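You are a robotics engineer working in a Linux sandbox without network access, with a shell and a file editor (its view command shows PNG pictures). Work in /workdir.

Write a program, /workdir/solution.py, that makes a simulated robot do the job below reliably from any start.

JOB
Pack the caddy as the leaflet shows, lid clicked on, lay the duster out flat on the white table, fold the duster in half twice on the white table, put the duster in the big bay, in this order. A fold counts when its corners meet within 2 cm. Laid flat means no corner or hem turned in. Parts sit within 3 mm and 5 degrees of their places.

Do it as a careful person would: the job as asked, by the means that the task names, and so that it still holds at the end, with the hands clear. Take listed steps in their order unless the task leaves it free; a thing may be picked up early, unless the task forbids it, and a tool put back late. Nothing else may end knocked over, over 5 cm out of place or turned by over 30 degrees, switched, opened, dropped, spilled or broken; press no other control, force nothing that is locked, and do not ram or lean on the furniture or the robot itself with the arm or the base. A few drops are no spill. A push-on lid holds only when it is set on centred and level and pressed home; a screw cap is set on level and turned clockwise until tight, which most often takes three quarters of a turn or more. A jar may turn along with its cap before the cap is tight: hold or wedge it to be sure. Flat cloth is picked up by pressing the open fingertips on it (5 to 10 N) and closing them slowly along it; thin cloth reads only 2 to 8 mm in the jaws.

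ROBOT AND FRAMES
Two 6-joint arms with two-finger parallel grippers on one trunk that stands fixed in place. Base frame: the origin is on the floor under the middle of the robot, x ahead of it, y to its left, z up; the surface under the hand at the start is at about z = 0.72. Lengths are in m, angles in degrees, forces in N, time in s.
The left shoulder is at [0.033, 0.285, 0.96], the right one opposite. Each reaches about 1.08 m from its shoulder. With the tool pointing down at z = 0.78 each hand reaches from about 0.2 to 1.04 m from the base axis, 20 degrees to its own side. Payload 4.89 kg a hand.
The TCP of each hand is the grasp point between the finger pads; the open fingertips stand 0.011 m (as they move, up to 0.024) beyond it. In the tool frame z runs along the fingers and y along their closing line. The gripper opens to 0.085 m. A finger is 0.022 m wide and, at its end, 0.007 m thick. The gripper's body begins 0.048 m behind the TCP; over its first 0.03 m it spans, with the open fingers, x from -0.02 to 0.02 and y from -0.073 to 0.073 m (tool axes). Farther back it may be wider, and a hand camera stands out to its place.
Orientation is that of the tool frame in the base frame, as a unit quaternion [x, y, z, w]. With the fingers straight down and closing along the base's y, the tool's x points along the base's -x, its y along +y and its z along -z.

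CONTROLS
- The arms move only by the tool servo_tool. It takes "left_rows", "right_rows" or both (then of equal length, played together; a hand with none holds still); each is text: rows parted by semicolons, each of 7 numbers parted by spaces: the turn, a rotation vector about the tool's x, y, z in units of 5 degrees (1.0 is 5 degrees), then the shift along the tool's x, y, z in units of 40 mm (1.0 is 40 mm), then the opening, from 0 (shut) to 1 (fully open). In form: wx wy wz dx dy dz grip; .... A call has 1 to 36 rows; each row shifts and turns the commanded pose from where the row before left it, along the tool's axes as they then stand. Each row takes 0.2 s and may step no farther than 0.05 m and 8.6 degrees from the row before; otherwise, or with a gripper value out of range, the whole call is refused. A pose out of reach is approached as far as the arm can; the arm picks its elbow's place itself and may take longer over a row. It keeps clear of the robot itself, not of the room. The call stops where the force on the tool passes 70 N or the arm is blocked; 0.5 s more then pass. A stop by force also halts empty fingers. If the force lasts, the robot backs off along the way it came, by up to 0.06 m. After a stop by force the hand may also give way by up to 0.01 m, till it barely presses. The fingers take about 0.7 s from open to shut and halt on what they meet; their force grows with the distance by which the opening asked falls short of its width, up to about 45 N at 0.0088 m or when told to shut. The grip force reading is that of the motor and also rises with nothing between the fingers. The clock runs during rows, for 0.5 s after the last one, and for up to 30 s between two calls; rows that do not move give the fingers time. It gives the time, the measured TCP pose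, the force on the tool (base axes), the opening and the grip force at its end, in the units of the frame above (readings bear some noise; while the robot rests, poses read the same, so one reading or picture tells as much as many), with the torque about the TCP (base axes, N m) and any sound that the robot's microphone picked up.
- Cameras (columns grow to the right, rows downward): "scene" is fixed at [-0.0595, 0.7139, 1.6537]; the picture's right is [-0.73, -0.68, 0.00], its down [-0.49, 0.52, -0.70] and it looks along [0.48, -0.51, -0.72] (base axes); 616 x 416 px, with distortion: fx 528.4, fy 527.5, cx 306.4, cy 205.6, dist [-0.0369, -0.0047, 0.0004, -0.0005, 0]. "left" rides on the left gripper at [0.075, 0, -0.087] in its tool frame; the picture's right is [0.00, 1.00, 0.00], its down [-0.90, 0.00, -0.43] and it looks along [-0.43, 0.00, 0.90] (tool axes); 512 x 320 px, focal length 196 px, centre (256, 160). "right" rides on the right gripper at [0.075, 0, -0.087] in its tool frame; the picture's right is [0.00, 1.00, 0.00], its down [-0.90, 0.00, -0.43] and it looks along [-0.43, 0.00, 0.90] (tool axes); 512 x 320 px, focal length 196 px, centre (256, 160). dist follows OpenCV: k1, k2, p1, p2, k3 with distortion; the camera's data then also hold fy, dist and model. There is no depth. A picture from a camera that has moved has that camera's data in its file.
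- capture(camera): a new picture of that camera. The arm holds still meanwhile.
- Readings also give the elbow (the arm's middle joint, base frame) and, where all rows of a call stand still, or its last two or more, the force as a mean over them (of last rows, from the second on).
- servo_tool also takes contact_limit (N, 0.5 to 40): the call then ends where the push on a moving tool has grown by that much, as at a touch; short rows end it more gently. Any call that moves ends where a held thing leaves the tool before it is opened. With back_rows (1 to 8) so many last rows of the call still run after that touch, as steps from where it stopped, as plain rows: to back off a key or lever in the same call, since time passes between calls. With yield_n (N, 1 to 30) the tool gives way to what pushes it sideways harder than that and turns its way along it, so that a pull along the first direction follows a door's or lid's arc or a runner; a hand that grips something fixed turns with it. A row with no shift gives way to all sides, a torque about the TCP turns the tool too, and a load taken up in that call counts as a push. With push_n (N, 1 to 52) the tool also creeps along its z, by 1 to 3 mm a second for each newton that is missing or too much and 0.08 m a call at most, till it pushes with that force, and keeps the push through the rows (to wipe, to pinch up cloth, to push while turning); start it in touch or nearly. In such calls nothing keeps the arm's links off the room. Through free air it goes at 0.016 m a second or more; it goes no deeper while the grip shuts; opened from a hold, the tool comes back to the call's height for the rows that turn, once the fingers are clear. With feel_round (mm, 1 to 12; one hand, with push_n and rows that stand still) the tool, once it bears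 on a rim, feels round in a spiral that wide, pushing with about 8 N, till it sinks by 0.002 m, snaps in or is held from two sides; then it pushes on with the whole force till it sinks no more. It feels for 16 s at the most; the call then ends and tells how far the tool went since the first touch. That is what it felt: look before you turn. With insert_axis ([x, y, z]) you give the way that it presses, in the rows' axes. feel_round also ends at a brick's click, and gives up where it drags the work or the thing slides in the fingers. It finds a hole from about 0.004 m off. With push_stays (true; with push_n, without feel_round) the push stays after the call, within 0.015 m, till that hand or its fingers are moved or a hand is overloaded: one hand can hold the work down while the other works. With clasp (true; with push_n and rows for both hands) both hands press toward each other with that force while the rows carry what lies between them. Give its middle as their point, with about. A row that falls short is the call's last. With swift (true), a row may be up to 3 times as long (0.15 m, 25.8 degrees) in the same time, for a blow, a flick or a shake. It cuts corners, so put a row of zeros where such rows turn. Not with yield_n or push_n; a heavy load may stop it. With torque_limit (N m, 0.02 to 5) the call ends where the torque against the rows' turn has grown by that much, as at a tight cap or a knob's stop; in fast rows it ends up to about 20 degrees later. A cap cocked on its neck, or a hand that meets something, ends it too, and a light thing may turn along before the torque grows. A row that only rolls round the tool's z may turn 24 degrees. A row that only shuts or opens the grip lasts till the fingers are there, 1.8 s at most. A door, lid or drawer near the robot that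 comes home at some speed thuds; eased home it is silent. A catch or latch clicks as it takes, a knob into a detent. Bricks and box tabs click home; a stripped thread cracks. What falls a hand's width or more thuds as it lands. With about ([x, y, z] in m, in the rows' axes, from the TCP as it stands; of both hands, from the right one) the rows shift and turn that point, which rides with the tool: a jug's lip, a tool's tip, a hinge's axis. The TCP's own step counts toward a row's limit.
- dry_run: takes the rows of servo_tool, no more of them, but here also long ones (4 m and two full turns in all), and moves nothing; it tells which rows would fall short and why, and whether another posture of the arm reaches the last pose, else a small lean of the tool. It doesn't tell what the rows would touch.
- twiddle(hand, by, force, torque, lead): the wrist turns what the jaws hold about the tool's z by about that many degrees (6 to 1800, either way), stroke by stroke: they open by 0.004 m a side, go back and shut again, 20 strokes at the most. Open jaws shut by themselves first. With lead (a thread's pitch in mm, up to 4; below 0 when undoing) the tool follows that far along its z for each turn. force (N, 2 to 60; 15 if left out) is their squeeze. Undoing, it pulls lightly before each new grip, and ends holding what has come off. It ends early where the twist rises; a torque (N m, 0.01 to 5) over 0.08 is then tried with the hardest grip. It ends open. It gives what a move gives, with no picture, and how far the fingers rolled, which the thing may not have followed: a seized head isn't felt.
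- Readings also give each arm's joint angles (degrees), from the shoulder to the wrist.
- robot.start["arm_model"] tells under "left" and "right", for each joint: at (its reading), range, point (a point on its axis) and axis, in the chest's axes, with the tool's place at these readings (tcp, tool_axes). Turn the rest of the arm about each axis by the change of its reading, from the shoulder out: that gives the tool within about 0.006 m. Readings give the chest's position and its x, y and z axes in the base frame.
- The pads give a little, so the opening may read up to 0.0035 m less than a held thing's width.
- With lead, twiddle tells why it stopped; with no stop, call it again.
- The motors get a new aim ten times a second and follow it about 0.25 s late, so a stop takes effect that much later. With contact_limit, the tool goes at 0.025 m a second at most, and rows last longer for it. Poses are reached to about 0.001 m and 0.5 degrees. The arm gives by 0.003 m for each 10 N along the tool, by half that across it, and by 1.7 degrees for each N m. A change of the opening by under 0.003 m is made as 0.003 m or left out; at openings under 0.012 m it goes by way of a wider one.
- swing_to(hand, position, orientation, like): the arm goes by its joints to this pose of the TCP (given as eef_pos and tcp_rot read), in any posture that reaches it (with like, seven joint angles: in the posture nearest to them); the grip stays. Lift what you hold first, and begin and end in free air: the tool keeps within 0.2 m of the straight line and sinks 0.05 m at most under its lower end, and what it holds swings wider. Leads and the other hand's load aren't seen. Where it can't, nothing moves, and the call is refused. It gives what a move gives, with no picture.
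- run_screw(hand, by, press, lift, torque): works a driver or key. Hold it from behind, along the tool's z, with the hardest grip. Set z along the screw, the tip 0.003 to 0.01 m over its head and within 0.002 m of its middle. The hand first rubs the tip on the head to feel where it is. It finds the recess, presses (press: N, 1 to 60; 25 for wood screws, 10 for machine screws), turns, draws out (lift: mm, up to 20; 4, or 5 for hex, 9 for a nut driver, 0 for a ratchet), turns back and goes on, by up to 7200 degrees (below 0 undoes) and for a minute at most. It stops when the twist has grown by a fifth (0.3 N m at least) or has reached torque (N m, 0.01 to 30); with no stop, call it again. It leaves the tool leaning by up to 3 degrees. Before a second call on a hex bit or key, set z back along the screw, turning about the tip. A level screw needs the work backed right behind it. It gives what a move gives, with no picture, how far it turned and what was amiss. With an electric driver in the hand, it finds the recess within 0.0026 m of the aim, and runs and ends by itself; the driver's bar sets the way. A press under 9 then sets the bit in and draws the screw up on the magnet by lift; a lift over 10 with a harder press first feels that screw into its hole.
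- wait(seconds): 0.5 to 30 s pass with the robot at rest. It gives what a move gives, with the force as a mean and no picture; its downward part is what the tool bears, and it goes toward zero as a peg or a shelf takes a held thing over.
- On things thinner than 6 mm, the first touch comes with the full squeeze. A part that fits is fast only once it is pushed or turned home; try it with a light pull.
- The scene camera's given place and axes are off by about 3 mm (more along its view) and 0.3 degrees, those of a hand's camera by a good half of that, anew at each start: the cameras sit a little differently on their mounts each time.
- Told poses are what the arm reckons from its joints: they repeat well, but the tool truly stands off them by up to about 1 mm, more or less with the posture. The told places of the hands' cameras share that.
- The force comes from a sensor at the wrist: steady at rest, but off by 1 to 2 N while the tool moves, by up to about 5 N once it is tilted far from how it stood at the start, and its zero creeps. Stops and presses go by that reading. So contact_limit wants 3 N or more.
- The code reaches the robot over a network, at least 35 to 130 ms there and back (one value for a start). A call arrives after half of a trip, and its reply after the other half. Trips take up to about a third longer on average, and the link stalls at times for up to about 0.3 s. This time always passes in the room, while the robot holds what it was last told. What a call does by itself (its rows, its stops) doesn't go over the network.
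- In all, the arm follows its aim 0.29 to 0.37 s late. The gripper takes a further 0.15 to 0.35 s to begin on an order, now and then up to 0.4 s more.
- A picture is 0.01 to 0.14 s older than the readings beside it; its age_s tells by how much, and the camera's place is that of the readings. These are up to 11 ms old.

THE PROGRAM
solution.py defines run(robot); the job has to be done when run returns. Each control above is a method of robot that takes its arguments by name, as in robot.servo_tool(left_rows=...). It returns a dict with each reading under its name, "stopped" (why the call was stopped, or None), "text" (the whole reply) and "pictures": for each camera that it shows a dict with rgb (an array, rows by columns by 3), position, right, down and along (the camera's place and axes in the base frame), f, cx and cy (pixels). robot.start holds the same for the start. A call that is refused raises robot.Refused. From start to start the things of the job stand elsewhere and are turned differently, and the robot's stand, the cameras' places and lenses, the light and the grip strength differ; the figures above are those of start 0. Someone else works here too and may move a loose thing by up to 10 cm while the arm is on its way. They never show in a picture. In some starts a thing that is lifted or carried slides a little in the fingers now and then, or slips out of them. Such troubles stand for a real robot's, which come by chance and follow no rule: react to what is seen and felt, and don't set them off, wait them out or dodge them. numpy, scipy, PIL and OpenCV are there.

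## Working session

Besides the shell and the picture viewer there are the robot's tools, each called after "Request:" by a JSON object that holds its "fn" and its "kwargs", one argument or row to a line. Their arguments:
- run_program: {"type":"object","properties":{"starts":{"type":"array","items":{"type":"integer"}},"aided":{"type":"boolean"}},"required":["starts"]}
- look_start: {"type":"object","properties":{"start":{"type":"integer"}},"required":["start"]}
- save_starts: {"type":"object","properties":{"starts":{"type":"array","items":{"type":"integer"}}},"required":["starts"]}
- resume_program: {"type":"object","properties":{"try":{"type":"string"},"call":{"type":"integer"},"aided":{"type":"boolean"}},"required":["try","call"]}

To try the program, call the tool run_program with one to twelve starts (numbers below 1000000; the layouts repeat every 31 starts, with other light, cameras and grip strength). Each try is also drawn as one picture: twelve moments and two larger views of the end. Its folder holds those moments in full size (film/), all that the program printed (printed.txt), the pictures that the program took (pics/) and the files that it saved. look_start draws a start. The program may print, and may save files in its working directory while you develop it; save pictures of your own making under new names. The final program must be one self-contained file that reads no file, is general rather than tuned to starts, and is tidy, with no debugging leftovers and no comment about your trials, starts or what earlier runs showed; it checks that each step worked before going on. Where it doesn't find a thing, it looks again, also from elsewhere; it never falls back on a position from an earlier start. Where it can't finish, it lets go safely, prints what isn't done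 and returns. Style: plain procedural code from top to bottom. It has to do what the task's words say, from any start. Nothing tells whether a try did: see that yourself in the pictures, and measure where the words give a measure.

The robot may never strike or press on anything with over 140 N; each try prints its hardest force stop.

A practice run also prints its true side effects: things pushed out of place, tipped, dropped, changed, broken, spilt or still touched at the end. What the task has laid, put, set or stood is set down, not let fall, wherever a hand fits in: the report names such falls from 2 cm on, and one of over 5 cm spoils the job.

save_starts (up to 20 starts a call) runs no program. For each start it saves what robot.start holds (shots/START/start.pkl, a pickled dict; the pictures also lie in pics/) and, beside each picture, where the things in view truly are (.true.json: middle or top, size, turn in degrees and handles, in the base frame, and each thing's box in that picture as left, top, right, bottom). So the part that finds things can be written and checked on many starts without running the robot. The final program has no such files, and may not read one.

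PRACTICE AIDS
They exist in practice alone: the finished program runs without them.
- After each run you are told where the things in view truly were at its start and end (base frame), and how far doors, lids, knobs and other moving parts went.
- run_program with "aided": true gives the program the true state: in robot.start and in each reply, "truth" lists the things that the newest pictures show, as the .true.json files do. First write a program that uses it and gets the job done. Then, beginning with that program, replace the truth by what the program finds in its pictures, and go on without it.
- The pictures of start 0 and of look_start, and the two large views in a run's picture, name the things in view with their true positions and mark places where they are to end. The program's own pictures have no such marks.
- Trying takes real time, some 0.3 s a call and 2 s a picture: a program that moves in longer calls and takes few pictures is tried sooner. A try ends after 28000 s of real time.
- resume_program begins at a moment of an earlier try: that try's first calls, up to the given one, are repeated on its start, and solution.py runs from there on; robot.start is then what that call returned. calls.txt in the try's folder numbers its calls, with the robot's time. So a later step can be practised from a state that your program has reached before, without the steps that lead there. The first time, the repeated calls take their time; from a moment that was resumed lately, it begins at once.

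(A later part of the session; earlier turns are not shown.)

```bash
cd /workdir; cat src/a_motion.py; cat dev/lab.py dev/x4.py dev/build.py
```

```text
"""Pack the polishing caddy, then lay out the duster, fold it twice and put it in the big bay."""
import math

import cv2
import numpy as np
from scipy import ndimage
from scipy.optimize import least_squares
from scipy.spatial.transform import Rotation

HANDS = ("left", "right")
SIDE = {"left": 1.0, "right": -1.0}
TABLE_Z = 0.72
FULL_OPEN = 0.085
CAMERA_ON_TOOL = np.array([0.075, 0.0, -0.087])

# What the program knows: the newest readings, what each hand was last told, and what it has seen.
now = {}


class Trouble(Exception):
    """A step that could not be done."""


# ---------------------------------------------------------------- geometry
# A pose is [x, y, z, yaw, lean x, lean y]: the TCP, the turn about the fingers' axis (0: closing
# along the base's y), and the degrees by which the fingers point ahead and to the left of down.

def unit(v):
    v = np.asarray(v, float)
    return v / max(np.linalg.norm(v), 1e-12)


def length(v):
    return float(np.linalg.norm(v))


def heading(v):
    return math.degrees(math.atan2(v[1], v[0]))


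def toward(degrees):
    return np.array([math.cos(math.radians(degrees)), math.sin(math.radians(degrees))])


def leftward(v):
    return np.array([-v[1], v[0]])


def wrap(angle, period=360.0):
    return (angle + period / 2) % period - period / 2


def turn(vector_in_degrees):
    return Rotation.from_rotvec(vector_in_degrees, degrees=True).as_matrix()


def pose(xy, z, yaw=0.0, lean=(0.0, 0.0)):
    return np.array([xy[0], xy[1], z, yaw, lean[0], lean[1]], float)


def raised(p, by):
    return p + [0, 0, by, 0, 0, 0]


def at_height(p, z):
    return raised(p, z - p[2])


def shifted(p, by):
    return p + [by[0], by[1], 0, 0, 0, 0]


def spun(v, degrees):
    v, (c, s) = np.asarray(v, float), toward(degrees)
    return np.stack([c * v[..., 0] - s * v[..., 1], s * v[..., 0] + c * v[..., 1]], -1)


def axes(p):
    return turn([p[5], -p[4], 0]) @ turn([0, 0, p[3]]) @ np.diag([-1.0, 1.0, -1.0])


def pose_from_axes(position, frame, near_yaw):
    z = frame[:, 2]
    lean = unit(z[:2]) * math.degrees(math.atan2(length(z[:2]), -z[2]))
    upright = turn([lean[1], -lean[0], 0]).T @ frame
    return pose(position, position[2], near_yaw + wrap(heading(-upright[:, 0]) - near_yaw), lean)


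def tip_length(width):
    """How far the fingertips stand beyond the TCP at an opening; they swing on an arc."""
    return math.sqrt(0.057 ** 2 - (width / 2 - 0.006) ** 2) - 0.0327


def tips_pose(xy, z, yaw, lean, gap):
    """The pose that puts the lowest edge of the fingertips at height z over xy."""
    p = pose(xy, z, yaw, lean)
    frame = axes(p)
    p[:3] -= frame[:, 2] * tip_length(gap)
    return raised(p, 0.011 * abs(frame[2, 0]) + (gap / 2 + 0.007) * abs(frame[2, 1]))


def arm_stretch(hand, p):
    """For a pose: how far the wrist is from the shoulder, and the angle of the last joint."""
    frame = axes(p)
    wrist = p[:3] - 0.242 * frame[:, 2] - now["shoulder"][hand]
    offset = math.degrees(math.asin(min(1.0, 0.134 / length(wrist[:2]))))
    ahead = toward(heading(wrist) + SIDE[hand] * offset)
    across = np.append(leftward(ahead), 0.0)
    link = unit(np.cross(frame[:, 2], across))
    inner = wrist - 0.1 * link
    roll = math.degrees(math.atan2(-link @ frame[:, 1], -link @ frame[:, 0]))
    rough = p[3] - heading(ahead)
    return math.hypot(inner[:2] @ ahead, inner[2]), rough + wrap(roll - rough)


def reachable(hand, p):
    stretch, roll = arm_stretch(hand, p)
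    return 0.165 < stretch < 0.805 and abs(roll) < 168


def outward(hand, p):
    return unit(p[:2] - now["shoulder"][hand][:2])


def leaned_to_reach(hand, p):
    """The pose, with the fingers pointing away from the shoulder or toward it as far as is needed to reach it."""
    way = outward(hand, p) * (1 if arm_stretch(hand, p)[0] > 0.5 else -1)
    for extra in range(0, 46, 3):
        leaned = np.concatenate([p[:4], p[4:] + extra * way])
        if 0.16 < arm_stretch(hand, leaned)[0] < 0.8:
            break
    return leaned


def level_poses(hand, xy, z, yaw, gap, lean=(0.0, 0.0), stroke=(0.0, 0.0), most=35):
    """The poses that have both fingertips level over xy and stay in reach through a stroke, the most upright first."""
    for extra in sorted(range(-most, most + 1, 5), key=abs):
        p = tips_pose(xy, z, yaw, np.array(lean) + toward(yaw) * extra, gap)
        if reachable(hand, p) and reachable(hand, shifted(p, stroke)):
            yield p


def level_pose(*arguments):
    return next(level_poses(*arguments), None)


def rest_pose(hand):
    return pose([0.45, 0.45 if hand == "left" else -0.57], 1.08)


# ---------------------------------------------------------------- moving

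def note(reply):
    now.update({key: value for key, value in reply.items() if key != "pictures"})
    now["clicks"] += sum(sound in line for line in reply.get("text", "").splitlines() if line.startswith("heard")
                         for sound in ("snap", "click"))
    return reply


def where(hand):
    frame = Rotation.from_quat(now[hand + "_tcp_rot"]).as_matrix()
    return pose_from_axes(np.array(now[hand + "_eef_pos"]), frame, now["yaw"][hand])


def tips(hand):
    p = where(hand)
    return p[:3] + axes(p)[:, 2] * tip_length(width(hand))


def width(hand):
    return now[hand + "_grip_width"]


def force(hand):
    return np.array(now[hand + "_force"])


def row_text(a, b, opening):
    frame = axes(a)
    spin = Rotation.from_matrix(frame.T @ axes(b)).as_rotvec(degrees=True) / 5
    shift = frame.T @ (b[:3] - a[:3]) / 0.04
    return " ".join("%.5f" % v for v in (*spin, *shift, min(1.0, max(0.0, opening / FULL_OPEN))))


def play(robot, paths, **options):
    """Play, for each hand, a list of (pose, opening), one a row. Gives why it stopped, or None."""
    count = len(next(iter(paths.values())))
    last = {hand: where(hand) for hand in paths}
    for first in range(0, count, 36):
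        rows = {}
        for hand, path in paths.items():
            texts = []
            for p, opening in path[first:first + 36]:
                texts.append(row_text(last[hand], p, opening))
                last[hand], now["opening"][hand] = p, opening
            rows[hand + "_rows"] = ";".join(texts)
        reply = note(robot.servo_tool(**rows, **options))
        for hand in paths:
            now["yaw"][hand] = (now["yaw"][hand] + last[hand][3]) / 2
            now["yaw"][hand] = where(hand)[3]
        if reply["stopped"]:
            return reply["stopped"]
    return None


def move(robot, routes, speed=0.22, rest=0, opening=None, **options):
    """Move the hands together through their lists of poses, with a soft start and end."""
    routes = {hand: np.vstack([where(hand), route]) for hand, route in routes.items()}
    cost = np.zeros(len(next(iter(routes.values()))) - 1)
    for route in routes.values():
        legs = np.diff(route, axis=0)
        turning = np.abs(legs[:, 3]) + np.linalg.norm(legs[:, 4:], axis=1)
        cost = np.maximum(cost, np.maximum(np.linalg.norm(legs[:, :3], axis=1) / (0.2 * speed), turning / 8.3))
    marks = np.concatenate([[0.0], np.cumsum(cost + 1e-6)])
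    strides = np.ones(max(1, math.ceil(marks[-1])))
    if marks[-1] > 2:
        strides = np.concatenate([[0.5], strides[1:], [0.5]])
    times = np.cumsum(np.concatenate([strides, np.zeros(rest)])) / strides.sum() * marks[-1]
    paths = {}
    for hand, route in routes.items():
        gap = now["opening"][hand] if opening is None else opening
        paths[hand] = [(p, gap) for p in np.stack([np.interp(times, marks, c) for c in route.T], 1)]
    return play(robot, paths, **options)


def miss(hand, p):
    """How far the hand is from a pose, with 1 degree counted as 1 mm."""
    error = where(hand) - p
    return max(length(error[:3]), length(error[3:]) / 1000)


def go(robot, routes, within=0.008, **options):
    """Move through free air and make sure that the hands got there."""
    stopped = move(robot, routes, **options)
    if stopped and "left the tool" in stopped and min(now["opening"][hand] for hand in routes) > 0.004:
        stopped = move(robot, routes, **options)
    ends = {hand: np.atleast_2d(route)[-1] for hand, route in routes.items()}
    if not stopped and any(miss(hand, end) > within - 0.002 for hand, end in ends.items()):
        stopped = move(robot, ends, **{**options, "rest": 1})
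    if stopped or any(miss(hand, end) > within for hand, end in ends.items()):
        raise Trouble("the arm did not get where it was sent" + (" (%s)" % stopped if stopped else ""))


def set_jaws(robot, hands, opening, rows=1, **options):
    paths = {}
    for hand in hands:
        gaps = np.linspace(min(width(hand), FULL_OPEN), opening, rows + 1)[1:]
        paths[hand] = [(where(hand), gap) for gap in gaps]
    return play(robot, paths, **options)


def begin(robot):
    now.clear()
    now.update({"clicks": 0, "places": {}, "feet": {}, "in holder": {"brush", "stick"}, "packed": [], "jaws off": 0.0, "felt": 0.0,
                "spine": np.zeros(2), "last way": np.zeros(2), "chance": np.random.default_rng(0)})
    note(robot.start)
    now["mount"] = {hand: np.zeros(6) for hand in HANDS}
    now["yaw"] = {hand: 0.0 for hand in HANDS}
    now["opening"] = {hand: FULL_OPEN for hand in HANDS}
    chest = np.array(robot.start["chest position"])
    now["shoulder"] = {hand: chest + [0.06, 0.42 * SIDE[hand], 0.0] for hand in HANDS}
import os
LIMIT = 1e9; SKEW_OK = 0.009; BRUSH = 0.57; CURL_SIDE = 1; FOLD_GAP = 0.049; PLEAT_STEP = 0.00015; PLEAT_SHARE = 0.55; PLEAT_LATER = 0.7; PLEAT_GAIN = 20; FOLD_GAPS = (0.06, 0.07); FOLD_INSET = 0.022; TWO_HANDS = 1; ACROSS = 0.0; FOLD_PUSH = 12; FOLD_RUN = 0.22; BAY_OVERHANG = 0.01; BAY_SHARE = 0.5; BAY_PUSH = 12; ROUNDS = 11; STROKE_PUSH = 8; STROKE_BACK = 0.034; STROKE_STEP = -0.002; FOLD_SHORT = (-0.013, -0.005); BAY_BITE = 0.06; FOLD_OUT = 0.0; SECOND_INSET = 0.06; SAME_EDGE = 1; PREPRESS = 1; BAY_INSET = 0; PINCH_PUSH = 12; SHARE = 0.35
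def K():
    return np.array(TRUTH['duster']['own_corners'])
def meet(tag, say=True):
    k = K()
    text = '%s %s z%s %s %s' % (tag, sorted(round(length(k[i] - k[j]) * 1000) for i in range(4) for j in range(i)), np.round(k[:, 2] * 1000 - 720).astype(int).tolist(), TRUTH['duster']['lies_open'], TRUTH['duster']['top_z'])
    log('MEET', text)
    if say: print(text)
def lab_begin(robot, caddy, holder, spot):
    begin(robot)
    now['opening'] = {h: FULL_OPEN for h in HANDS}
    for h in HANDS: now['yaw'][h] = where(h)[3]
    now['spot'] = now['duster'] = np.array(spot); now['heap'] = None; now['held'] = []; now['open sides'] = []
    now['packed'] = list(PARTS); note_caddy(np.array(caddy)); now['feet'] = {n: PARTS[n]['rest'] for n in PARTS}; now['places']['holder'] = np.array(holder)
    grid = make_grid(np.array(caddy[:2]) + [-0.195, -0.86], np.array(caddy[:2]) + [0.41, -0.2], 0.005); now['clear'] = (grid, np.ones(grid['shape'], bool))
def pop():
    lines = open('/workdir/dev/queue.txt').read().strip().split('\n')
    open('/workdir/dev/queue.txt', 'w').write('\n'.join(lines[1:]) + '\n')
    print(lines[0]); log('PARAMS', lines[0])
    V = eval('dict(%s)' % lines[0]); globals().update({k: v for k, v in V.items() if k.isupper()})
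    return V
def log_fold(lay, layers):
    k = K(); out = []
    for t, o in list(zip(lay['targets'], lay['targets'][::-1]))[:3 - layers]:
        q = k[np.argsort(np.linalg.norm(k[:, :2] - t, axis=1))[:2 * layers]]; q = q[np.argsort(q[:, 2])]
        side = unit(t - o); d = q[layers:] - q[:layers].mean(0)
        out += [[round(1000 * x) for x in (e[:2] @ lay['way'], e[:2] @ side, e[2])] for e in d]
    log('FOLDERR', layers, out)
def log_sheet(sheet):
    log("SHEET", sheet["area"] / DUSTER_SIDE ** 2, sheet["sides"], sheet["corner gaps"], sheet["hem gaps"], true_skew(sheet), np.round(K()[:, 2] * 1000 - 720))
def no_packing(robot):
    find_parts(robot, ("holder", "cork", "tin", "lid"), find_caddy(robot))
    for n in ('brush', 'stick'): now['places'].pop(n)
def log_measure(sheet, heights):
    k = K(); k = k[[np.argmin(np.linalg.norm(k[:, :2] - c, axis=1)) for c in sheet['corners']]]
    log("SHEET2", sheet["area"] / DUSTER_SIDE ** 2, sheet["sides"], sheet["corner gaps"], 'h', np.round(heights * 1000), 'true', np.round(k[:, 2] * 1000 - 720), np.round((k[:, :2] - sheet['corners']) * 1000))
def log_halves(tag, lay, layers):
    k = K(); hand = next(iter(lay['grips'])); c = np.mean([tips(h) for h in lay['grips']], 0)
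    out = spun(lay['grips'][hand]['out'], where(hand)[3] - lay['poses'][hand][3])
    if tag in ("land", "end"): out = lay["way"]
    if tag == 'pinch': now['k order'] = np.lexsort(((k[:, :2] - c[:2]) @ out, (k[:, :2] - c[:2]) @ leftward(out) * (layers == 1) > 0))
    q = k[now['k order']]
    text = '%s %s' % (tag, ' '.join('(%d %d %d)' % (round((x - c)[:2] @ out * 1000), round((x - c)[:2] @ leftward(out) * 1000), round(x[2] * 1000 - 720)) for x in q))
    log('HALVES', text)
    if now.get('say'): print('  ', text, [width(h) for h in lay['grips']])
COMB_WORTH = 3.0; FOLD_GAPS = ((0.07, 0.072), (0.07, 0.082, 0.066))
RNG = np.random.default_rng(1)
def uncurl_variant(sheet, i, tip, out):
    kind = int(RNG.integers(3)); inside = (0.012, 0.021, 0.016)[kind]
    if kind == 2:
        c = sheet['corners']; hems = sorted([unit(c[i] - c[i - 1]), unit(c[i] - c[i - 3])], key=lambda h: -abs(h[0]))
        out, tip = hems[0], tip - hems[1] * 0.016
    now['uncurl'] = (kind, K(), sheet['middle'])
    return tip, out, inside
def log_uncurl(tip):
    kind, k0, mid = now['uncurl']; i = int(np.argmin(np.linalg.norm(k0[:, :2] - tip, axis=1))); k = K(); o = unit(k0[i, :2] - mid)
    log('UNCURL', kind, i, 'z', round(k0[i, 2] * 1000 - 720), round(k[i, 2] * 1000 - 720), 'out', round((k - k0)[i, :2] @ o * 1000), 'aside', round((k - k0)[i, :2] @ leftward(o) * 1000), 'aim', round((tip - k0[i, :2]) @ o * 1000), 'top', TRUTH['duster']['top_z'])
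FOLD_PUSH = (12, 12); CREASE = True; FOLD_LOW = 0.016; HUNG = False; BAY_FURTHER = 0.012; ROUNDS = 30
FOLD_GAPS = ((0.07, 0.072), (0.07, 0.0701, 0.078, 0.066))
def spread(n):
    k = K(); d = sorted(length(k[i] - k[j]) for i in range(4) for j in range(i))
    return d[1] if n == 1 else d[-1]
TOGETHER = False; STRIDE = 0.004; BOTH = 0.0; OPEN_INSET = 0.022; OFFSET = 0.0
def run(robot):
    global LIMIT, FOLD_PUSH, CREASE, FOLD_LOW, HUNG, CORNER_INSET
    begin(robot)
    seed = int(robot.start['pictures']['scene']['rgb'].astype(int).sum()); R = np.random.default_rng(seed)
    LIMIT = 740
    pack_caddy(robot)
    find_work_spot(robot)
    while now['clock'] < LIMIT - 60:
        FOLD_PUSH = (12, int(R.choice([12, 17]))); CREASE = bool(R.random() < 0.65); FOLD_LOW = float(R.choice([0.015, 0.028])); HUNG = bool(R.random() < 0.35)
        log('PARAMS', 'push', FOLD_PUSH[1], 'crease', int(CREASE), 'low', FOLD_LOW, 'hung', int(HUNG))
        try: sheet = lay_out_flat(robot)
        except Trouble as t: log('TROUBLE', t); return
        meet('flat', False)
        try:
            sheet = fold_in_half(robot, sheet, 1); meet('fold1', False)
            if spread(1) > 0.03: continue
            sheet = fold_in_half(robot, sheet, 2); meet('fold2', False)
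            if spread(2) > 0.035: continue
            put_in_bay(robot, sheet); meet('bay')
            look_in_bay(robot)
            if now['clock'] < LIMIT - 100: take_from_bay(robot)
        except Trouble as t:
            log('TROUBLE', t); drop_everything(robot)
import sys,glob
parts=[a for a in sys.argv[1:] if a!='final']
src=sorted(glob.glob('/workdir/src/*.py'))
s=''.join(open(f).read() for f in src)
if 'final' in sys.argv:
    s=''.join(l for l in s.splitlines(True) if not l.rstrip().endswith('# dev'))
else:
    s+=''.join('\n\n'+open(f).read() for f in parts)+open('/workdir/dev/wrap.py').read()
open('/workdir/solution.py','w').write(s)
compile(s,'solution.py','exec')
```

```bash
cd /workdir; sed -n 285,450p src/f_duster.py
```

```text
def let_go(robot, lay):
    """Open the jaws forward, lift them off, and stroke each pinched edge flat."""
    ends = {hand: where(hand) for hand in lay["grips"]}
    places = {hand: {"at": tips(hand)[:2], "out": stroke_way(lay, hand), "step": 0.0} for hand in ends}
    for hand in ends: snap(robot, hand)  # dev
    play(robot, {hand: sweep(hand, p, places[hand], 0.0, 0.04, 0.008) for hand, p in ends.items()})
    go(robot, {hand: leaned_to_reach(hand, raised(where(hand), 0.05)) for hand in ends}, 0.03)
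    for hand in ends: snap(robot, hand)  # dev
    for hand, place in places.items():
        if 0 < span_of(lay) < 0.25:
            go(robot, {other: leaned_to_reach(other, shifted(raised(p, 0.06), unit((p - ends[hand])[:2]) * 0.1)) for other, p in ends.items()}, 0.03)
        stroke_flat(robot, hand, ends[hand], dict(stroke_over(place["at"], place["out"], lay["stroke"]), floor=lay["floor"]))


def tip_over(robot, lay):
    """Open the jaws forward and lay the pleat that stands in them down with the rear fingers."""
    ends = {hand: where(hand) for hand in lay["grips"]}
    places = {hand: {"at": tips(hand)[:2], "out": stroke_way(lay, hand), "step": 0.0} for hand in ends}
    for hand in ends: snap(robot, hand)  # dev
    play(robot, {hand: sweep(hand, p, places[hand], 0.0, 0.04, 0.008) for hand, p in ends.items()})
    arc = [(0.0, 0.014), (0.011, 0.013), (0.02, 0.006), (0.024, -0.003)]
    go(robot, {hand: [raised(shifted(where(hand), places[hand]["out"] * ahead), up) for ahead, up in arc] for hand in ends}, 0.02, speed=0.04, rest=1)
    go(robot, {hand: leaned_to_reach(hand, raised(where(hand), 0.06)) for hand in ends}, 0.03)
    for hand in ends: snap(robot, hand)  # dev


def drop_everything(robot):
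    """Put down whatever cloth is held, and lift the hands."""
    holding = [hand for hand in HANDS if 0.0005 < width(hand) and now["opening"][hand] < 0.001]
    if any(tips(hand)[2] > TABLE_Z + 0.04 for hand in holding):
        way = now["spot"] + [0.12, 0.0] - np.mean([tips(hand)[:2] for hand in holding], axis=0)
        routes = {hand: [where(hand), leaned_to_reach(hand, shifted(where(hand), way))] if hand in holding else
                  [leaned_to_reach(hand, at_height(where(hand), max(0.92, where(hand)[2]))), rest_pose(hand)] for hand in HANDS}
        move(robot, routes, speed=0.15)
        move(robot, {hand: where(hand) + [-0.22, 0, min(0.0, TABLE_Z + 0.018 - tips(hand)[2]), 0, 0, 0] for hand in holding}, speed=0.15)
        now["duster"] = now["spot"]
    set_jaws(robot, HANDS, 0.06, 2)
    move(robot, {hand: leaned_to_reach(hand, at_height(where(hand), max(0.86, where(hand)[2]))) for hand in HANDS})


# ---------------------------------------------------------------- laying the duster out

def overhead(robot, spot, height=0.5, yaw=0.0, slant=0.0, hand="right"):
    routes = {other: viewpoint(hand, spot, height, yaw, slant) if other == hand else rest_pose(other) for other in HANDS}
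    go(robot, {other: [leaned_to_reach(other, at_height(where(other), max(where(other)[2], min(p[2], 0.92)))), p] for other, p in routes.items()},
       0.03, opening=FULL_OPEN, rest=2)
    return snap(robot, hand)


def find_work_spot(robot):
    """Note where the white table is clear, and the middle of a clear stretch that is as near to both arms as can be."""
    caddy = now["places"]["caddy"][:2]
    grid = make_grid(caddy + [-0.45, -1.0], caddy + [0.55, -0.13], 0.005)
    clear = np.zeros(grid["shape"], bool)
    for ahead in (-0.08, 0.16):
        colour, seen = from_above(overhead(robot, caddy + [ahead, -0.46]), grid, TABLE_Z)
        white = (np.abs(depth_and_hue(colour)[0]) < 0.13) & (colour.mean(-1) > 0.45)
        clear |= seen & (white | ndimage.binary_dilation(yellowness(colour) > 0.5, iterations=3))
    clear = ndimage.binary_fill_holes(clear) & ~ndimage.binary_opening(~clear, iterations=2)
    now["heap"], now["clear"] = None, (grid, clear)
    for room in ((84, 88), (80, 80), (72, 72)):
        spots = grid_places(grid)[ndimage.minimum_filter(clear, room, mode="constant")]
        if len(spots):
            now["spot"] = now["duster"] = spots[np.argmin(np.linalg.norm(spots - [0.47, 0.1], axis=1))]
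            line = now["spot"] - np.outer(np.arange(0.0, 0.5, 0.002), [1.0, 0.0])
            now["edge"] = np.median([line[np.argmax(grid_sample(grid, clear, line + [0.0, aside]) < 0.5), 0] for aside in (-0.15, 0.0, 0.15)])
            log("SPOT", now["edge"] - TRUTH.get("white table", {"top": [0, 0]})["top"][0] + 0.304, now["spot"], now["spot"] - TRUTH.get("white table", {"top": [0, 0]})["top"][:2], room)  # dev
            return
    raise Trouble("there is no room on the table for the duster")


def shows_whole(view, outline):
    rim = with_height(outline + 0.008 * np.array([unit(point) for point in outline - outline.mean(0)]), CLOTH_Z)
    return sample(view["free"], project(view, rim)).min() > 0.99


def look_at_duster(robot, yaw=0.0, slant=0.0, nearest=0.49):
    """The duster's outline, seen whole from above if that can be had."""
    outline = None
    for height in (nearest, nearest + 0.03, 0.6):
        view = now["view"] = overhead(robot, now["duster"], height, yaw, slant)
        outline = duster_outline([view], now["duster"], 0.45)
        if outline is not None:
            now["duster"] = (outline.min(0) + outline.max(0)) / 2
            if shows_whole(view, outline):
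                break
    if outline is None:
        raise Trouble("the duster is not to be seen")
    return outline


def corner_doubt(corner):
    """Near 0 for a clean corner of the duster; larger where it looks more like the end of a fold."""
    return abs(corner["angle"] - 90) / 20 + corner["blunt"] / 0.004 + corner["crooked"] / 0.002


def outline_grip(outline, near, out, top_only):
    """A grip where a line through `near` along `out` leaves the outline."""
    aside, ahead = np.abs((outline - near) @ leftward(out)), (outline - near) @ out
    edge, farthest = [ahead[(aside < half) & (np.abs(ahead) < 0.07)].max(initial=-0.02) for half in (0.0015, 0.012)]
    return edge_grip(near + out * edge, out, 1, -0.012 if top_only else farthest - edge + 0.01)


def hem_ends(outline, corner, way):
    """From a corner, the point of the outline that is farthest along one of its hems, and how good a line the two make."""
    walk = outline[(corner["index"] + way * np.arange(min(480, len(outline) * 2 // 3))) % len(outline)]
    along = fit_line(walk[4:max(60, int(1000 * corner["hems"][way < 0]))])[1]
    forward, inward = (walk - corner["point"]) @ along, (walk - corner["point"]) @ leftward(along) * way
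    worth = np.where(np.hypot(forward, inward) < DUSTER_SIDE + 0.012, forward - np.abs(inward), -1.0)
    worth += 0.5 * np.minimum.accumulate(np.minimum(0.0, inward + 0.01 + 0.08 * forward))
    best = int(np.argmax(worth))
    return walk[best], float(worth[best])


def opening_lays(outline, top_only):
    """Two-handed lays by a corner and a point as far as can be along one of its hems."""
    lays, corners = [], outline_corners(outline)
    for corner in corners:
        for side in (1, -1):
            end, worth = hem_ends(outline, corner, side)
            along, whole = unit(end - corner["point"]), worth > 0.28
            out = -side * leftward(along)
            if not whole and any(other["angle"] < 110 and length(other["point"] - end) < 0.03 for other in corners):
                end = end - along * 0.03
            again = sum(any(length(point - held) < 0.085 for held in now["held"]) for point in (end, corner["point"]))
            cost = corner_doubt(corner) + (DUSTER_SIDE - worth) / 0.05 + (0.0, 0.5, 2.5)[again]
            if length(end - corner["point"]) < 0.17 or cost > 11:
                continue
            inset = CORNER_INSET if whole else INSET
            grips = [outline_grip(outline, point, out, top_only) for point in (corner["point"] + along * inset, end - along * inset)]
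            for left, right in (grips, grips[::-1]):
                ahead = -leftward(unit(left["at"] - right["at"]))
                way = np.array([-math.copysign(1.0, ahead @ out), 0.0])
                goal = now["spot"] + way * (DUSTER_SIDE / 2 - BITE)
                routes = [(combing_route(0.3, goal, 0.11), -COMB_WORTH * (signed_area(outline) / DUSTER_SIDE ** 2))] if way[0] > 0 else []
                for route, dearer in routes + [(hanging_route(0.3, 0.44 - shorter), shorter / 0.1) for shorter in (0.0, 0.04, 0.08, 0.12, 0.16)]:
                    lay = plan_lay({"left": left, "right": right}, -heading(ahead), way, goal, route, whole=whole)
                    if lay:
                        lays.append(dict(lay, cost=lay["cost"] / 3 + cost + dearer))
                        lays[-1]["note"] = (corner_doubt(corner), worth, top_only, dearer)  # dev
                        if dearer >= 0:
                            break
    return lays


def dragging_lays(outline, top_only):
    """One-handed lays that draw the duster out by a corner, so that the corner opposite trails free."""
    lays, way = [], np.array([0.0, -1.0])
    for corner in outline_corners(outline):
        grip = outline_grip(outline, corner["point"], corner["out"], top_only)
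        for twist in (0, 45, -45, 135, -135, 180):
            lay = plan_lay({"right": grip}, heading(way) - heading(-corner["out"]) + twist, way, now["spot"] + way * 0.22, hanging_route(0.42, 0.44))
            if lay:
                jutting = length(corner["point"] - outline.mean(0))
                lays.append(dict(lay, cost=lay["cost"] / 2 + corner_doubt(corner) - jutting / 0.05 + abs(twist) / 90))
                lays[-1]["note"] = (corner_doubt(corner), twist, top_only)  # dev
    return lays


def drawn_taut(robot, lay):
    """Part the hands till the hem between them is straight. Gives the lay with the span that leaves it just slack."""
    widest = DUSTER_SIDE - 2 * CORNER_INSET - 0.002 if lay["whole"] else 0.36
    apart = lay_poses(with_span(lay, widest), *lay["route"][3])
    if widest - span_of(lay) < 0.004 or any(p is None for p in apart.values()):
```

```bash
cd /workdir; cat src/e_duster_look.py; cat dev/wrap.py dev/x20.py dev/ed.py dev/sm dev/env.py
```

```text
# ---------------------------------------------------------------- seeing the duster

DUSTER_SIDE = 0.33
CLOTH_Z = TABLE_Z + 0.002


def yellowness(colour):
    """About 0 on the table and 1 on the duster."""
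    red, green, blue = np.moveaxis(colour, -1, 0)
    depth = (green - blue) / (green + blue + 0.05)
    hue = (red - green) / np.maximum(red - blue, 0.02)
    return np.clip(depth / 0.6, 0, 1) * np.clip((0.5 - hue) / 0.1, 0, 1)


def duster_outline(views, middle, half=0.36, z=CLOTH_Z, enough=0.4):
    """The duster's outline on the table as points 1 mm apart, anticlockwise; None if it does not show."""
    grid = make_grid(middle - half, middle + half, 0.001)
    least, seen = np.ones(grid["shape"], np.float32), np.zeros(grid["shape"], bool)
    for view in views:
        colour, shown = from_above(view, grid, z)
        least = np.where(shown, np.minimum(least, yellowness(colour)), least)
        seen |= shown
    mask = (cv2.GaussianBlur(least * seen, (0, 0), 1.0) > enough).astype(np.uint8)
    contours = cv2.findContours(mask, cv2.RETR_EXTERNAL, cv2.CHAIN_APPROX_NONE)[0]
    if not contours or max(map(cv2.contourArea, contours)) < 5000:
        return None
    contour = max(contours, key=cv2.contourArea)
    points = ndimage.gaussian_filter1d(grid_places(grid, contour[:, 0, ::-1]), 1.5, axis=0, mode="wrap")
    points = points if signed_area(points) > 0 else points[::-1]
    closed = np.vstack([points, points[:1]])
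    run = np.concatenate([[0], np.cumsum(np.linalg.norm(np.diff(closed, axis=0), axis=1))])
    return np.stack([np.interp(np.arange(0, run[-1], 0.001), run, c) for c in closed.T], 1)


def signed_area(points):
    following = np.roll(points, -1, axis=0)
    return 0.5 * float(np.sum(points[:, 0] * following[:, 1] - points[:, 1] * following[:, 0]))


def fit_line(points):
    """A line's middle, its direction from the first point to the last, and the worst misfit."""
    middle = points.mean(0)
    direction = np.linalg.svd(points - middle, full_matrices=False)[2][0]
    direction = direction * np.sign(direction @ (points[-1] - points[0]))
    return middle, direction, float(np.abs((points - middle) @ leftward(direction)).max())


def crossing(a, along_a, b, along_b):
    return a + along_a * ((b - a) @ leftward(along_b)) / (along_a @ leftward(along_b))


def outline_corners(outline):
    """The outline's points that jut out, each with its angle, its bluntness and its two hems."""
    count = len(outline)
    before, after = np.roll(outline, 16, axis=0) - outline, np.roll(outline, -16, axis=0) - outline
    angles = np.degrees(np.arctan2(after[:, 0] * before[:, 1] - after[:, 1] * before[:, 0], (after * before).sum(1))) % 360
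    corners = []
    for i in np.flatnonzero((angles == ndimage.minimum_filter1d(angles, 25, mode="wrap")) & (angles < 150)):
        sides = [outline[(i + way * np.arange(min(320, count // 2))) % count] for way in (1, -1)]
        lines = [fit_line(side[4:28]) for side in sides]
        angle = (heading(lines[1][1]) - heading(lines[0][1])) % 360
        if not 15 < angle < 160:
            continue
        tip = crossing(*lines[0][:2], *lines[1][:2])
        hems = [next((n for n in range(20, len(side), 5) if fit_line(side[4:n])[2] > 0.0025), len(side)) / 1000 for side in sides]
        corners.append({"index": i, "point": outline[i], "tip": tip, "angle": angle, "out": -unit(lines[0][1] + lines[1][1]),
                        "blunt": float(np.linalg.norm(outline - tip, axis=1).min()), "crooked": max(lines[0][2], lines[1][2]),
                        "hems": hems, "ways": [lines[0][1], lines[1][1]]})
    return corners


def fit_sheet(outline):
    """The four-sided figure that the outline follows, and how far the cloth falls short of it."""
    box = cv2.boxPoints(cv2.minAreaRect(outline.astype(np.float32))).astype(float)
    corners = box if signed_area(box) > 0 else box[::-1]
    for band in (0.03, 0.012, 0.006):
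        lines = []
        for a, b in zip(corners, np.roll(corners, -1, axis=0)):
            along, across = (outline - a) @ unit(b - a) / length(b - a), (outline - a) @ leftward(unit(b - a))
            near = (along > 0.1) & (along < 0.9) & (np.abs(across) < band)
            lines.append(fit_line(outline[near][np.argsort(along[near])])[:2] if near.sum() > 30 else (a, unit(b - a)))
        fitted = np.array([crossing(*lines[i - 1], *lines[i]) for i in range(4)])
        if np.abs(fitted - corners).max() < 0.04:
            corners = fitted
    following = np.roll(corners, -1, axis=0)
    hems = [a + np.linspace(0.15, 0.85, 30)[:, None] * (b - a) for a, b in zip(corners, following)]
    return {"corners": corners, "middle": corners.mean(0), "sides": np.linalg.norm(following - corners, axis=1),
            "area": signed_area(outline), "outline": outline,
            "tips": np.array([outline[np.argmax(outline @ out)] + 0.003 * out for out in map(unit, corners - corners.mean(0))]),
            "corner gaps": np.array([np.linalg.norm(outline - c, axis=1).min() for c in corners]),
            "hem gaps": np.array([np.linalg.norm(outline[:, None] - hem, axis=2).min(0).max() for hem in hems])}


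# ---- development only
import pickle, traceback, time as _time
_log = open('log.txt', 'w')
_views = []
TRUTH = {}
TN = {'tin': 'little wax tin', 'lid': 'red wax lid', 'cork': 'cork block', 'brush': 'wax brush', 'stick': 'dark filler stick', 'caddy': 'polishing caddy', 'holder': 'brush holder'}
def log(*a):
    print(*[np.round(x, 4).tolist() if isinstance(x, np.ndarray) else (round(x, 4) if isinstance(x, float) else x) for x in a], file=_log, flush=True)
def print_(*a):
    log('PRINT', *a); print(*a)
def log_lay(lay):
    if _views: _views[-1]['lay'] = lay
    log('LAY', len(_views) - 1, np.array(lay.get('note', 0), float), 'cost', lay['cost'], 'way', lay['way'], 'spin', lay['spin'], *lay['poses'].values())
def true_skew(sheet):
    if 'duster' not in TRUTH: return 0.0
    K = np.array(TRUTH['duster']['own_corners'])[:, :2]
    K = K[[np.argmin(np.linalg.norm(K - c, axis=1)) for c in sheet['corners']]]
    return np.array([length(K[0] - K[2]), length(K[1] - K[3])])
class Logged:
    def __init__(self, robot):
        self.robot = robot; self.start = robot.start; self.Refused = robot.Refused; self.n = 0
        for t in robot.start.get('truth', []): TRUTH[t['name']] = t
    def __getattr__(self, name):
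        def call(**kw):
            r = getattr(self.robot, name)(**kw)
            self.n += 1
            for t in r.get('truth', []): TRUTH[t['name']] = t
            who = '<'.join(f.name for f in traceback.extract_stack()[-2:-7:-1] if f.name not in ('play', 'move', 'go', 'run', '<module>', '_run', 'snap'))
            if name == 'dry_run':
                log('#%d' % self.n, 'dry', r['text'].replace('\n', ' | ')[:260])
            elif name == 'capture':
                d = [t for t in r.get('truth', []) if t['name'] == 'duster']
                log('#%d' % self.n, 'capture', len(_views), kw['camera'], who, *([d[0]['own_corners'], d[0]['lies_open'], d[0]['top_z']] if d else []))
            else:
                s = ''
                for h in HANDS:
                    if h + '_rows' in kw or (name != 'servo_tool' and h + '_eef_pos' in r):
                        if h + '_eef_pos' not in r: continue
                        p = pose_from_axes(np.array(r[h + '_eef_pos']), Rotation.from_quat(r[h + '_tcp_rot']).as_matrix(), 0)
                        s += ' %s%d[%.4f %.4f %.4f|%.1f %.1f %.1f] F%s w%.4f' % (h[0].upper(), kw.get(h + '_rows', '').count(';') + 1, *p, r[h + '_force'], r[h + '_grip_width'])
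                        if 'press' in who or 'pinch' in who or 'smooth' in who: s += ' T%s' % r[h + '_torque']
                if 'duster' in TRUTH and not any(f.name == 'pack_caddy' for f in traceback.extract_stack()) and 'overhead' not in who: s += '\n   K ' + str(np.round(np.array(TRUTH['duster']['own_corners']) * 1000).astype(int).tolist())
                extra = [l for l in r['text'].split('\n') if not l.startswith(('clock', 'left_', 'right_', 'chest', 'left joints', 'right joints', 'stops so far'))]
                log('#%d' % self.n, r.get('clock'), who, {k: v for k, v in kw.items() if not k.endswith('_rows')} or '', s, *extra)
            return r
        return call
_snap = snap
def snap(robot, hand):
    v = _snap(robot, hand)
    _views.append({**{k: x for k, x in v.items() if k not in ('colour', 'free', 'rgb')}, 'png': cv2.imencode('.png', v['rgb'])[1], 'truth': dict(TRUTH), 'call': robot.n,
                   'who': [f.name for f in traceback.extract_stack()[-2:-7:-1]]})
    return v
_run = run
def run(robot):
    try:
        _run(Logged(robot))
    except Exception:
        log(traceback.format_exc()); print(traceback.format_exc().splitlines()[-1][:200])
    finally:
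        pickle.dump(_views, open('views.pkl', 'wb'))
def run(robot):
    global FOLD_GAPS, FOLD_PUSH, CREASE, PLEAT_TURNS, CREASE_TURNS
    CREASE = False
    V = pop()
    lab_begin(robot, [0.558, 0.26, 0.0], [0.7, 0.102, 0.0], [0.575, -0.1555]); now['edge'] = 0.357; now['spine'] = toward(0); now['say'] = True
    now['duster'] = np.array([0.6, -0.155])
    f = '/workdir/dev/sheet319.pkl'
    if not os.path.exists(f): pickle.dump(measure_sheet(robot, 1), open(f, 'wb'))
    sheet = pickle.load(open(f, 'rb'))
    FOLD_PUSH = (12, V.get('push', 12)); last = V.get('lift', 0.012) / V['gap']
    if TOGETHER: PLEAT_TURNS = [(1.0, last)] * 2; CREASE_TURNS = [(1.0, 0.3, 1.0)] * 2
    else: PLEAT_TURNS = [(1.0, 0.8, 0.55, 0.32, last), (1.0, 0.68, 0.43, last)]
    lay = take_hold(robot, folding_lays(sheet, 2, V['gap']))
    log_halves("pinch", lay, 2)
    lay = slackened(lay, 0.002)
    S = stations_of(lay)
    carry_through(robot, S[:2 if V.get("stop") else 5], 0.2)
    log_halves("hang", lay, 2)
    if V.get('stop'): return
    carry_through(robot, S[5:-1], 0.1, 0.008)
    log_halves("land", lay, 2)
    carry_through(robot, S[-1:], 0.1, 0.008)
    log_halves("land", lay, 2); meet('land')
def sub(f,a,b):
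    s=open(f).read(); assert s.count(a)==1,(f,a,s.count(a)); open(f,'w').write(s.replace(a,b))
def cut(f,a,b,new=''):
    s=open(f).read(); i=s.index(a); j=s.index(b,i) if b else len(s); open(f,'w').write(s[:i]+new+s[j:])
A='src/a_motion.py'; B='src/b_pictures.py'; C='src/c_things.py'; D='src/d_packing.py'; E='src/e_duster_look.py'; F='src/f_duster.py'
#!/bin/bash
# sm run [starts] : short summary of the cloth part
r=$1; shift
for d in runs/${r}_start*; do s=${d##*start}; if [ $# -gt 0 ] && [[ " $* " != *" $s "* ]]; then continue; fi
python3 - $d <<'P'
import sys,re
d=sys.argv[1]; L=open(d+'/log.txt').read().split('\n'); o=[]; fold=False; clock=0
for l in L:
    w=l.split()
    if not w: continue
    if w[0][0]=='#' and re.match(r'[\d.]+$',w[1]): clock=float(w[1])
    if w[0]=='PARAMS': o.append(' '.join(w[1:])+' |')
    elif w[0]=='SPOT': o.append('@%d'%clock)
    elif w[0]=='SHEET':
        a=[eval(x) for x in re.findall(r'\[[^\]]*\]',l)]; ar=float(w[1]); fold=False
        o.append('%d'%(ar*100)+('(s%d c%d h%d)'%(max(abs(x-.33) for x in a[0])*1000,max(a[1])*1000,max(a[2])*1000) if ar>.955 else ''))
    elif w[0]=='UNCURL': o.append('u%s:%s>%s'%(w[1],w[4],w[5]))
    elif w[0]=='IRON': o.append('i%d'%(float(w[-1])*1000))
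    elif w[0]=='TROUBLE': o.append('!'+' '.join(w[2:5]))
    elif w[0]=='VERDICT': o.append('V:'+''.join(w[1:]))
    elif w[0]=='LAY' and not fold: o.append('>' if l.count('[')>3 else '.')
    elif w[0]=='MEET':
        fold=True; a=eval(re.search(r'\[[^\]]*\]',l).group()); o.append('\n    %s %s'%(w[1],a[:2] if w[1]=='fold1' else a[-1] if w[1] not in('flat','square') else 'D%d '%(a[-1]-a[-2])+''.join(w[8:12])))
    elif w[0]=='PINCH' and (fold or float(w[-1])<0.0013): o.append('%s%.1f'%(w[1][0],float(w[-1])*1000))
print(d.split('start')[1],' '.join(o).replace('\n    ',' || '),'@%d'%clock)
P
done
import glob,pickle,sys,json,os
sys.path.insert(0,'/workdir/dev')
from mont import mont
def log(*a): pass
for f in sorted(glob.glob('/workdir/src/*.py')): exec(compile(open(f).read(),f,'exec'))
now['shoulder']={h:np.array([0.06,0.42*SIDE[h],0.96]) for h in HANDS}
def views(run):
    V=pickle.load(open(run+'/views.pkl','rb'))
    for v in V:
        v['rgb']=cv2.imdecode(v['png'],1); v['free']=gripper_free(v); v['colour']=balanced(v)
    return V
def runs(n): return sorted(glob.glob('/workdir/runs/%03d_*'%n),key=lambda d:(len(d),d))
def show(colour):
    return np.ascontiguousarray(np.clip(colour[::-1,::-1,::-1]*200,0,255).astype(np.uint8))
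def px(grid,p):
    c=(np.asarray(p)[:2]-grid['low'])/grid['cell']
    return (int(round(grid['shape'][1]-1-c[1])),int(round(grid['shape'][0]-1-c[0])))
now["places"]={}; now["feet"]={}; now["held"]=[]
exec(open("/workdir/dev/lab.py").read())
```

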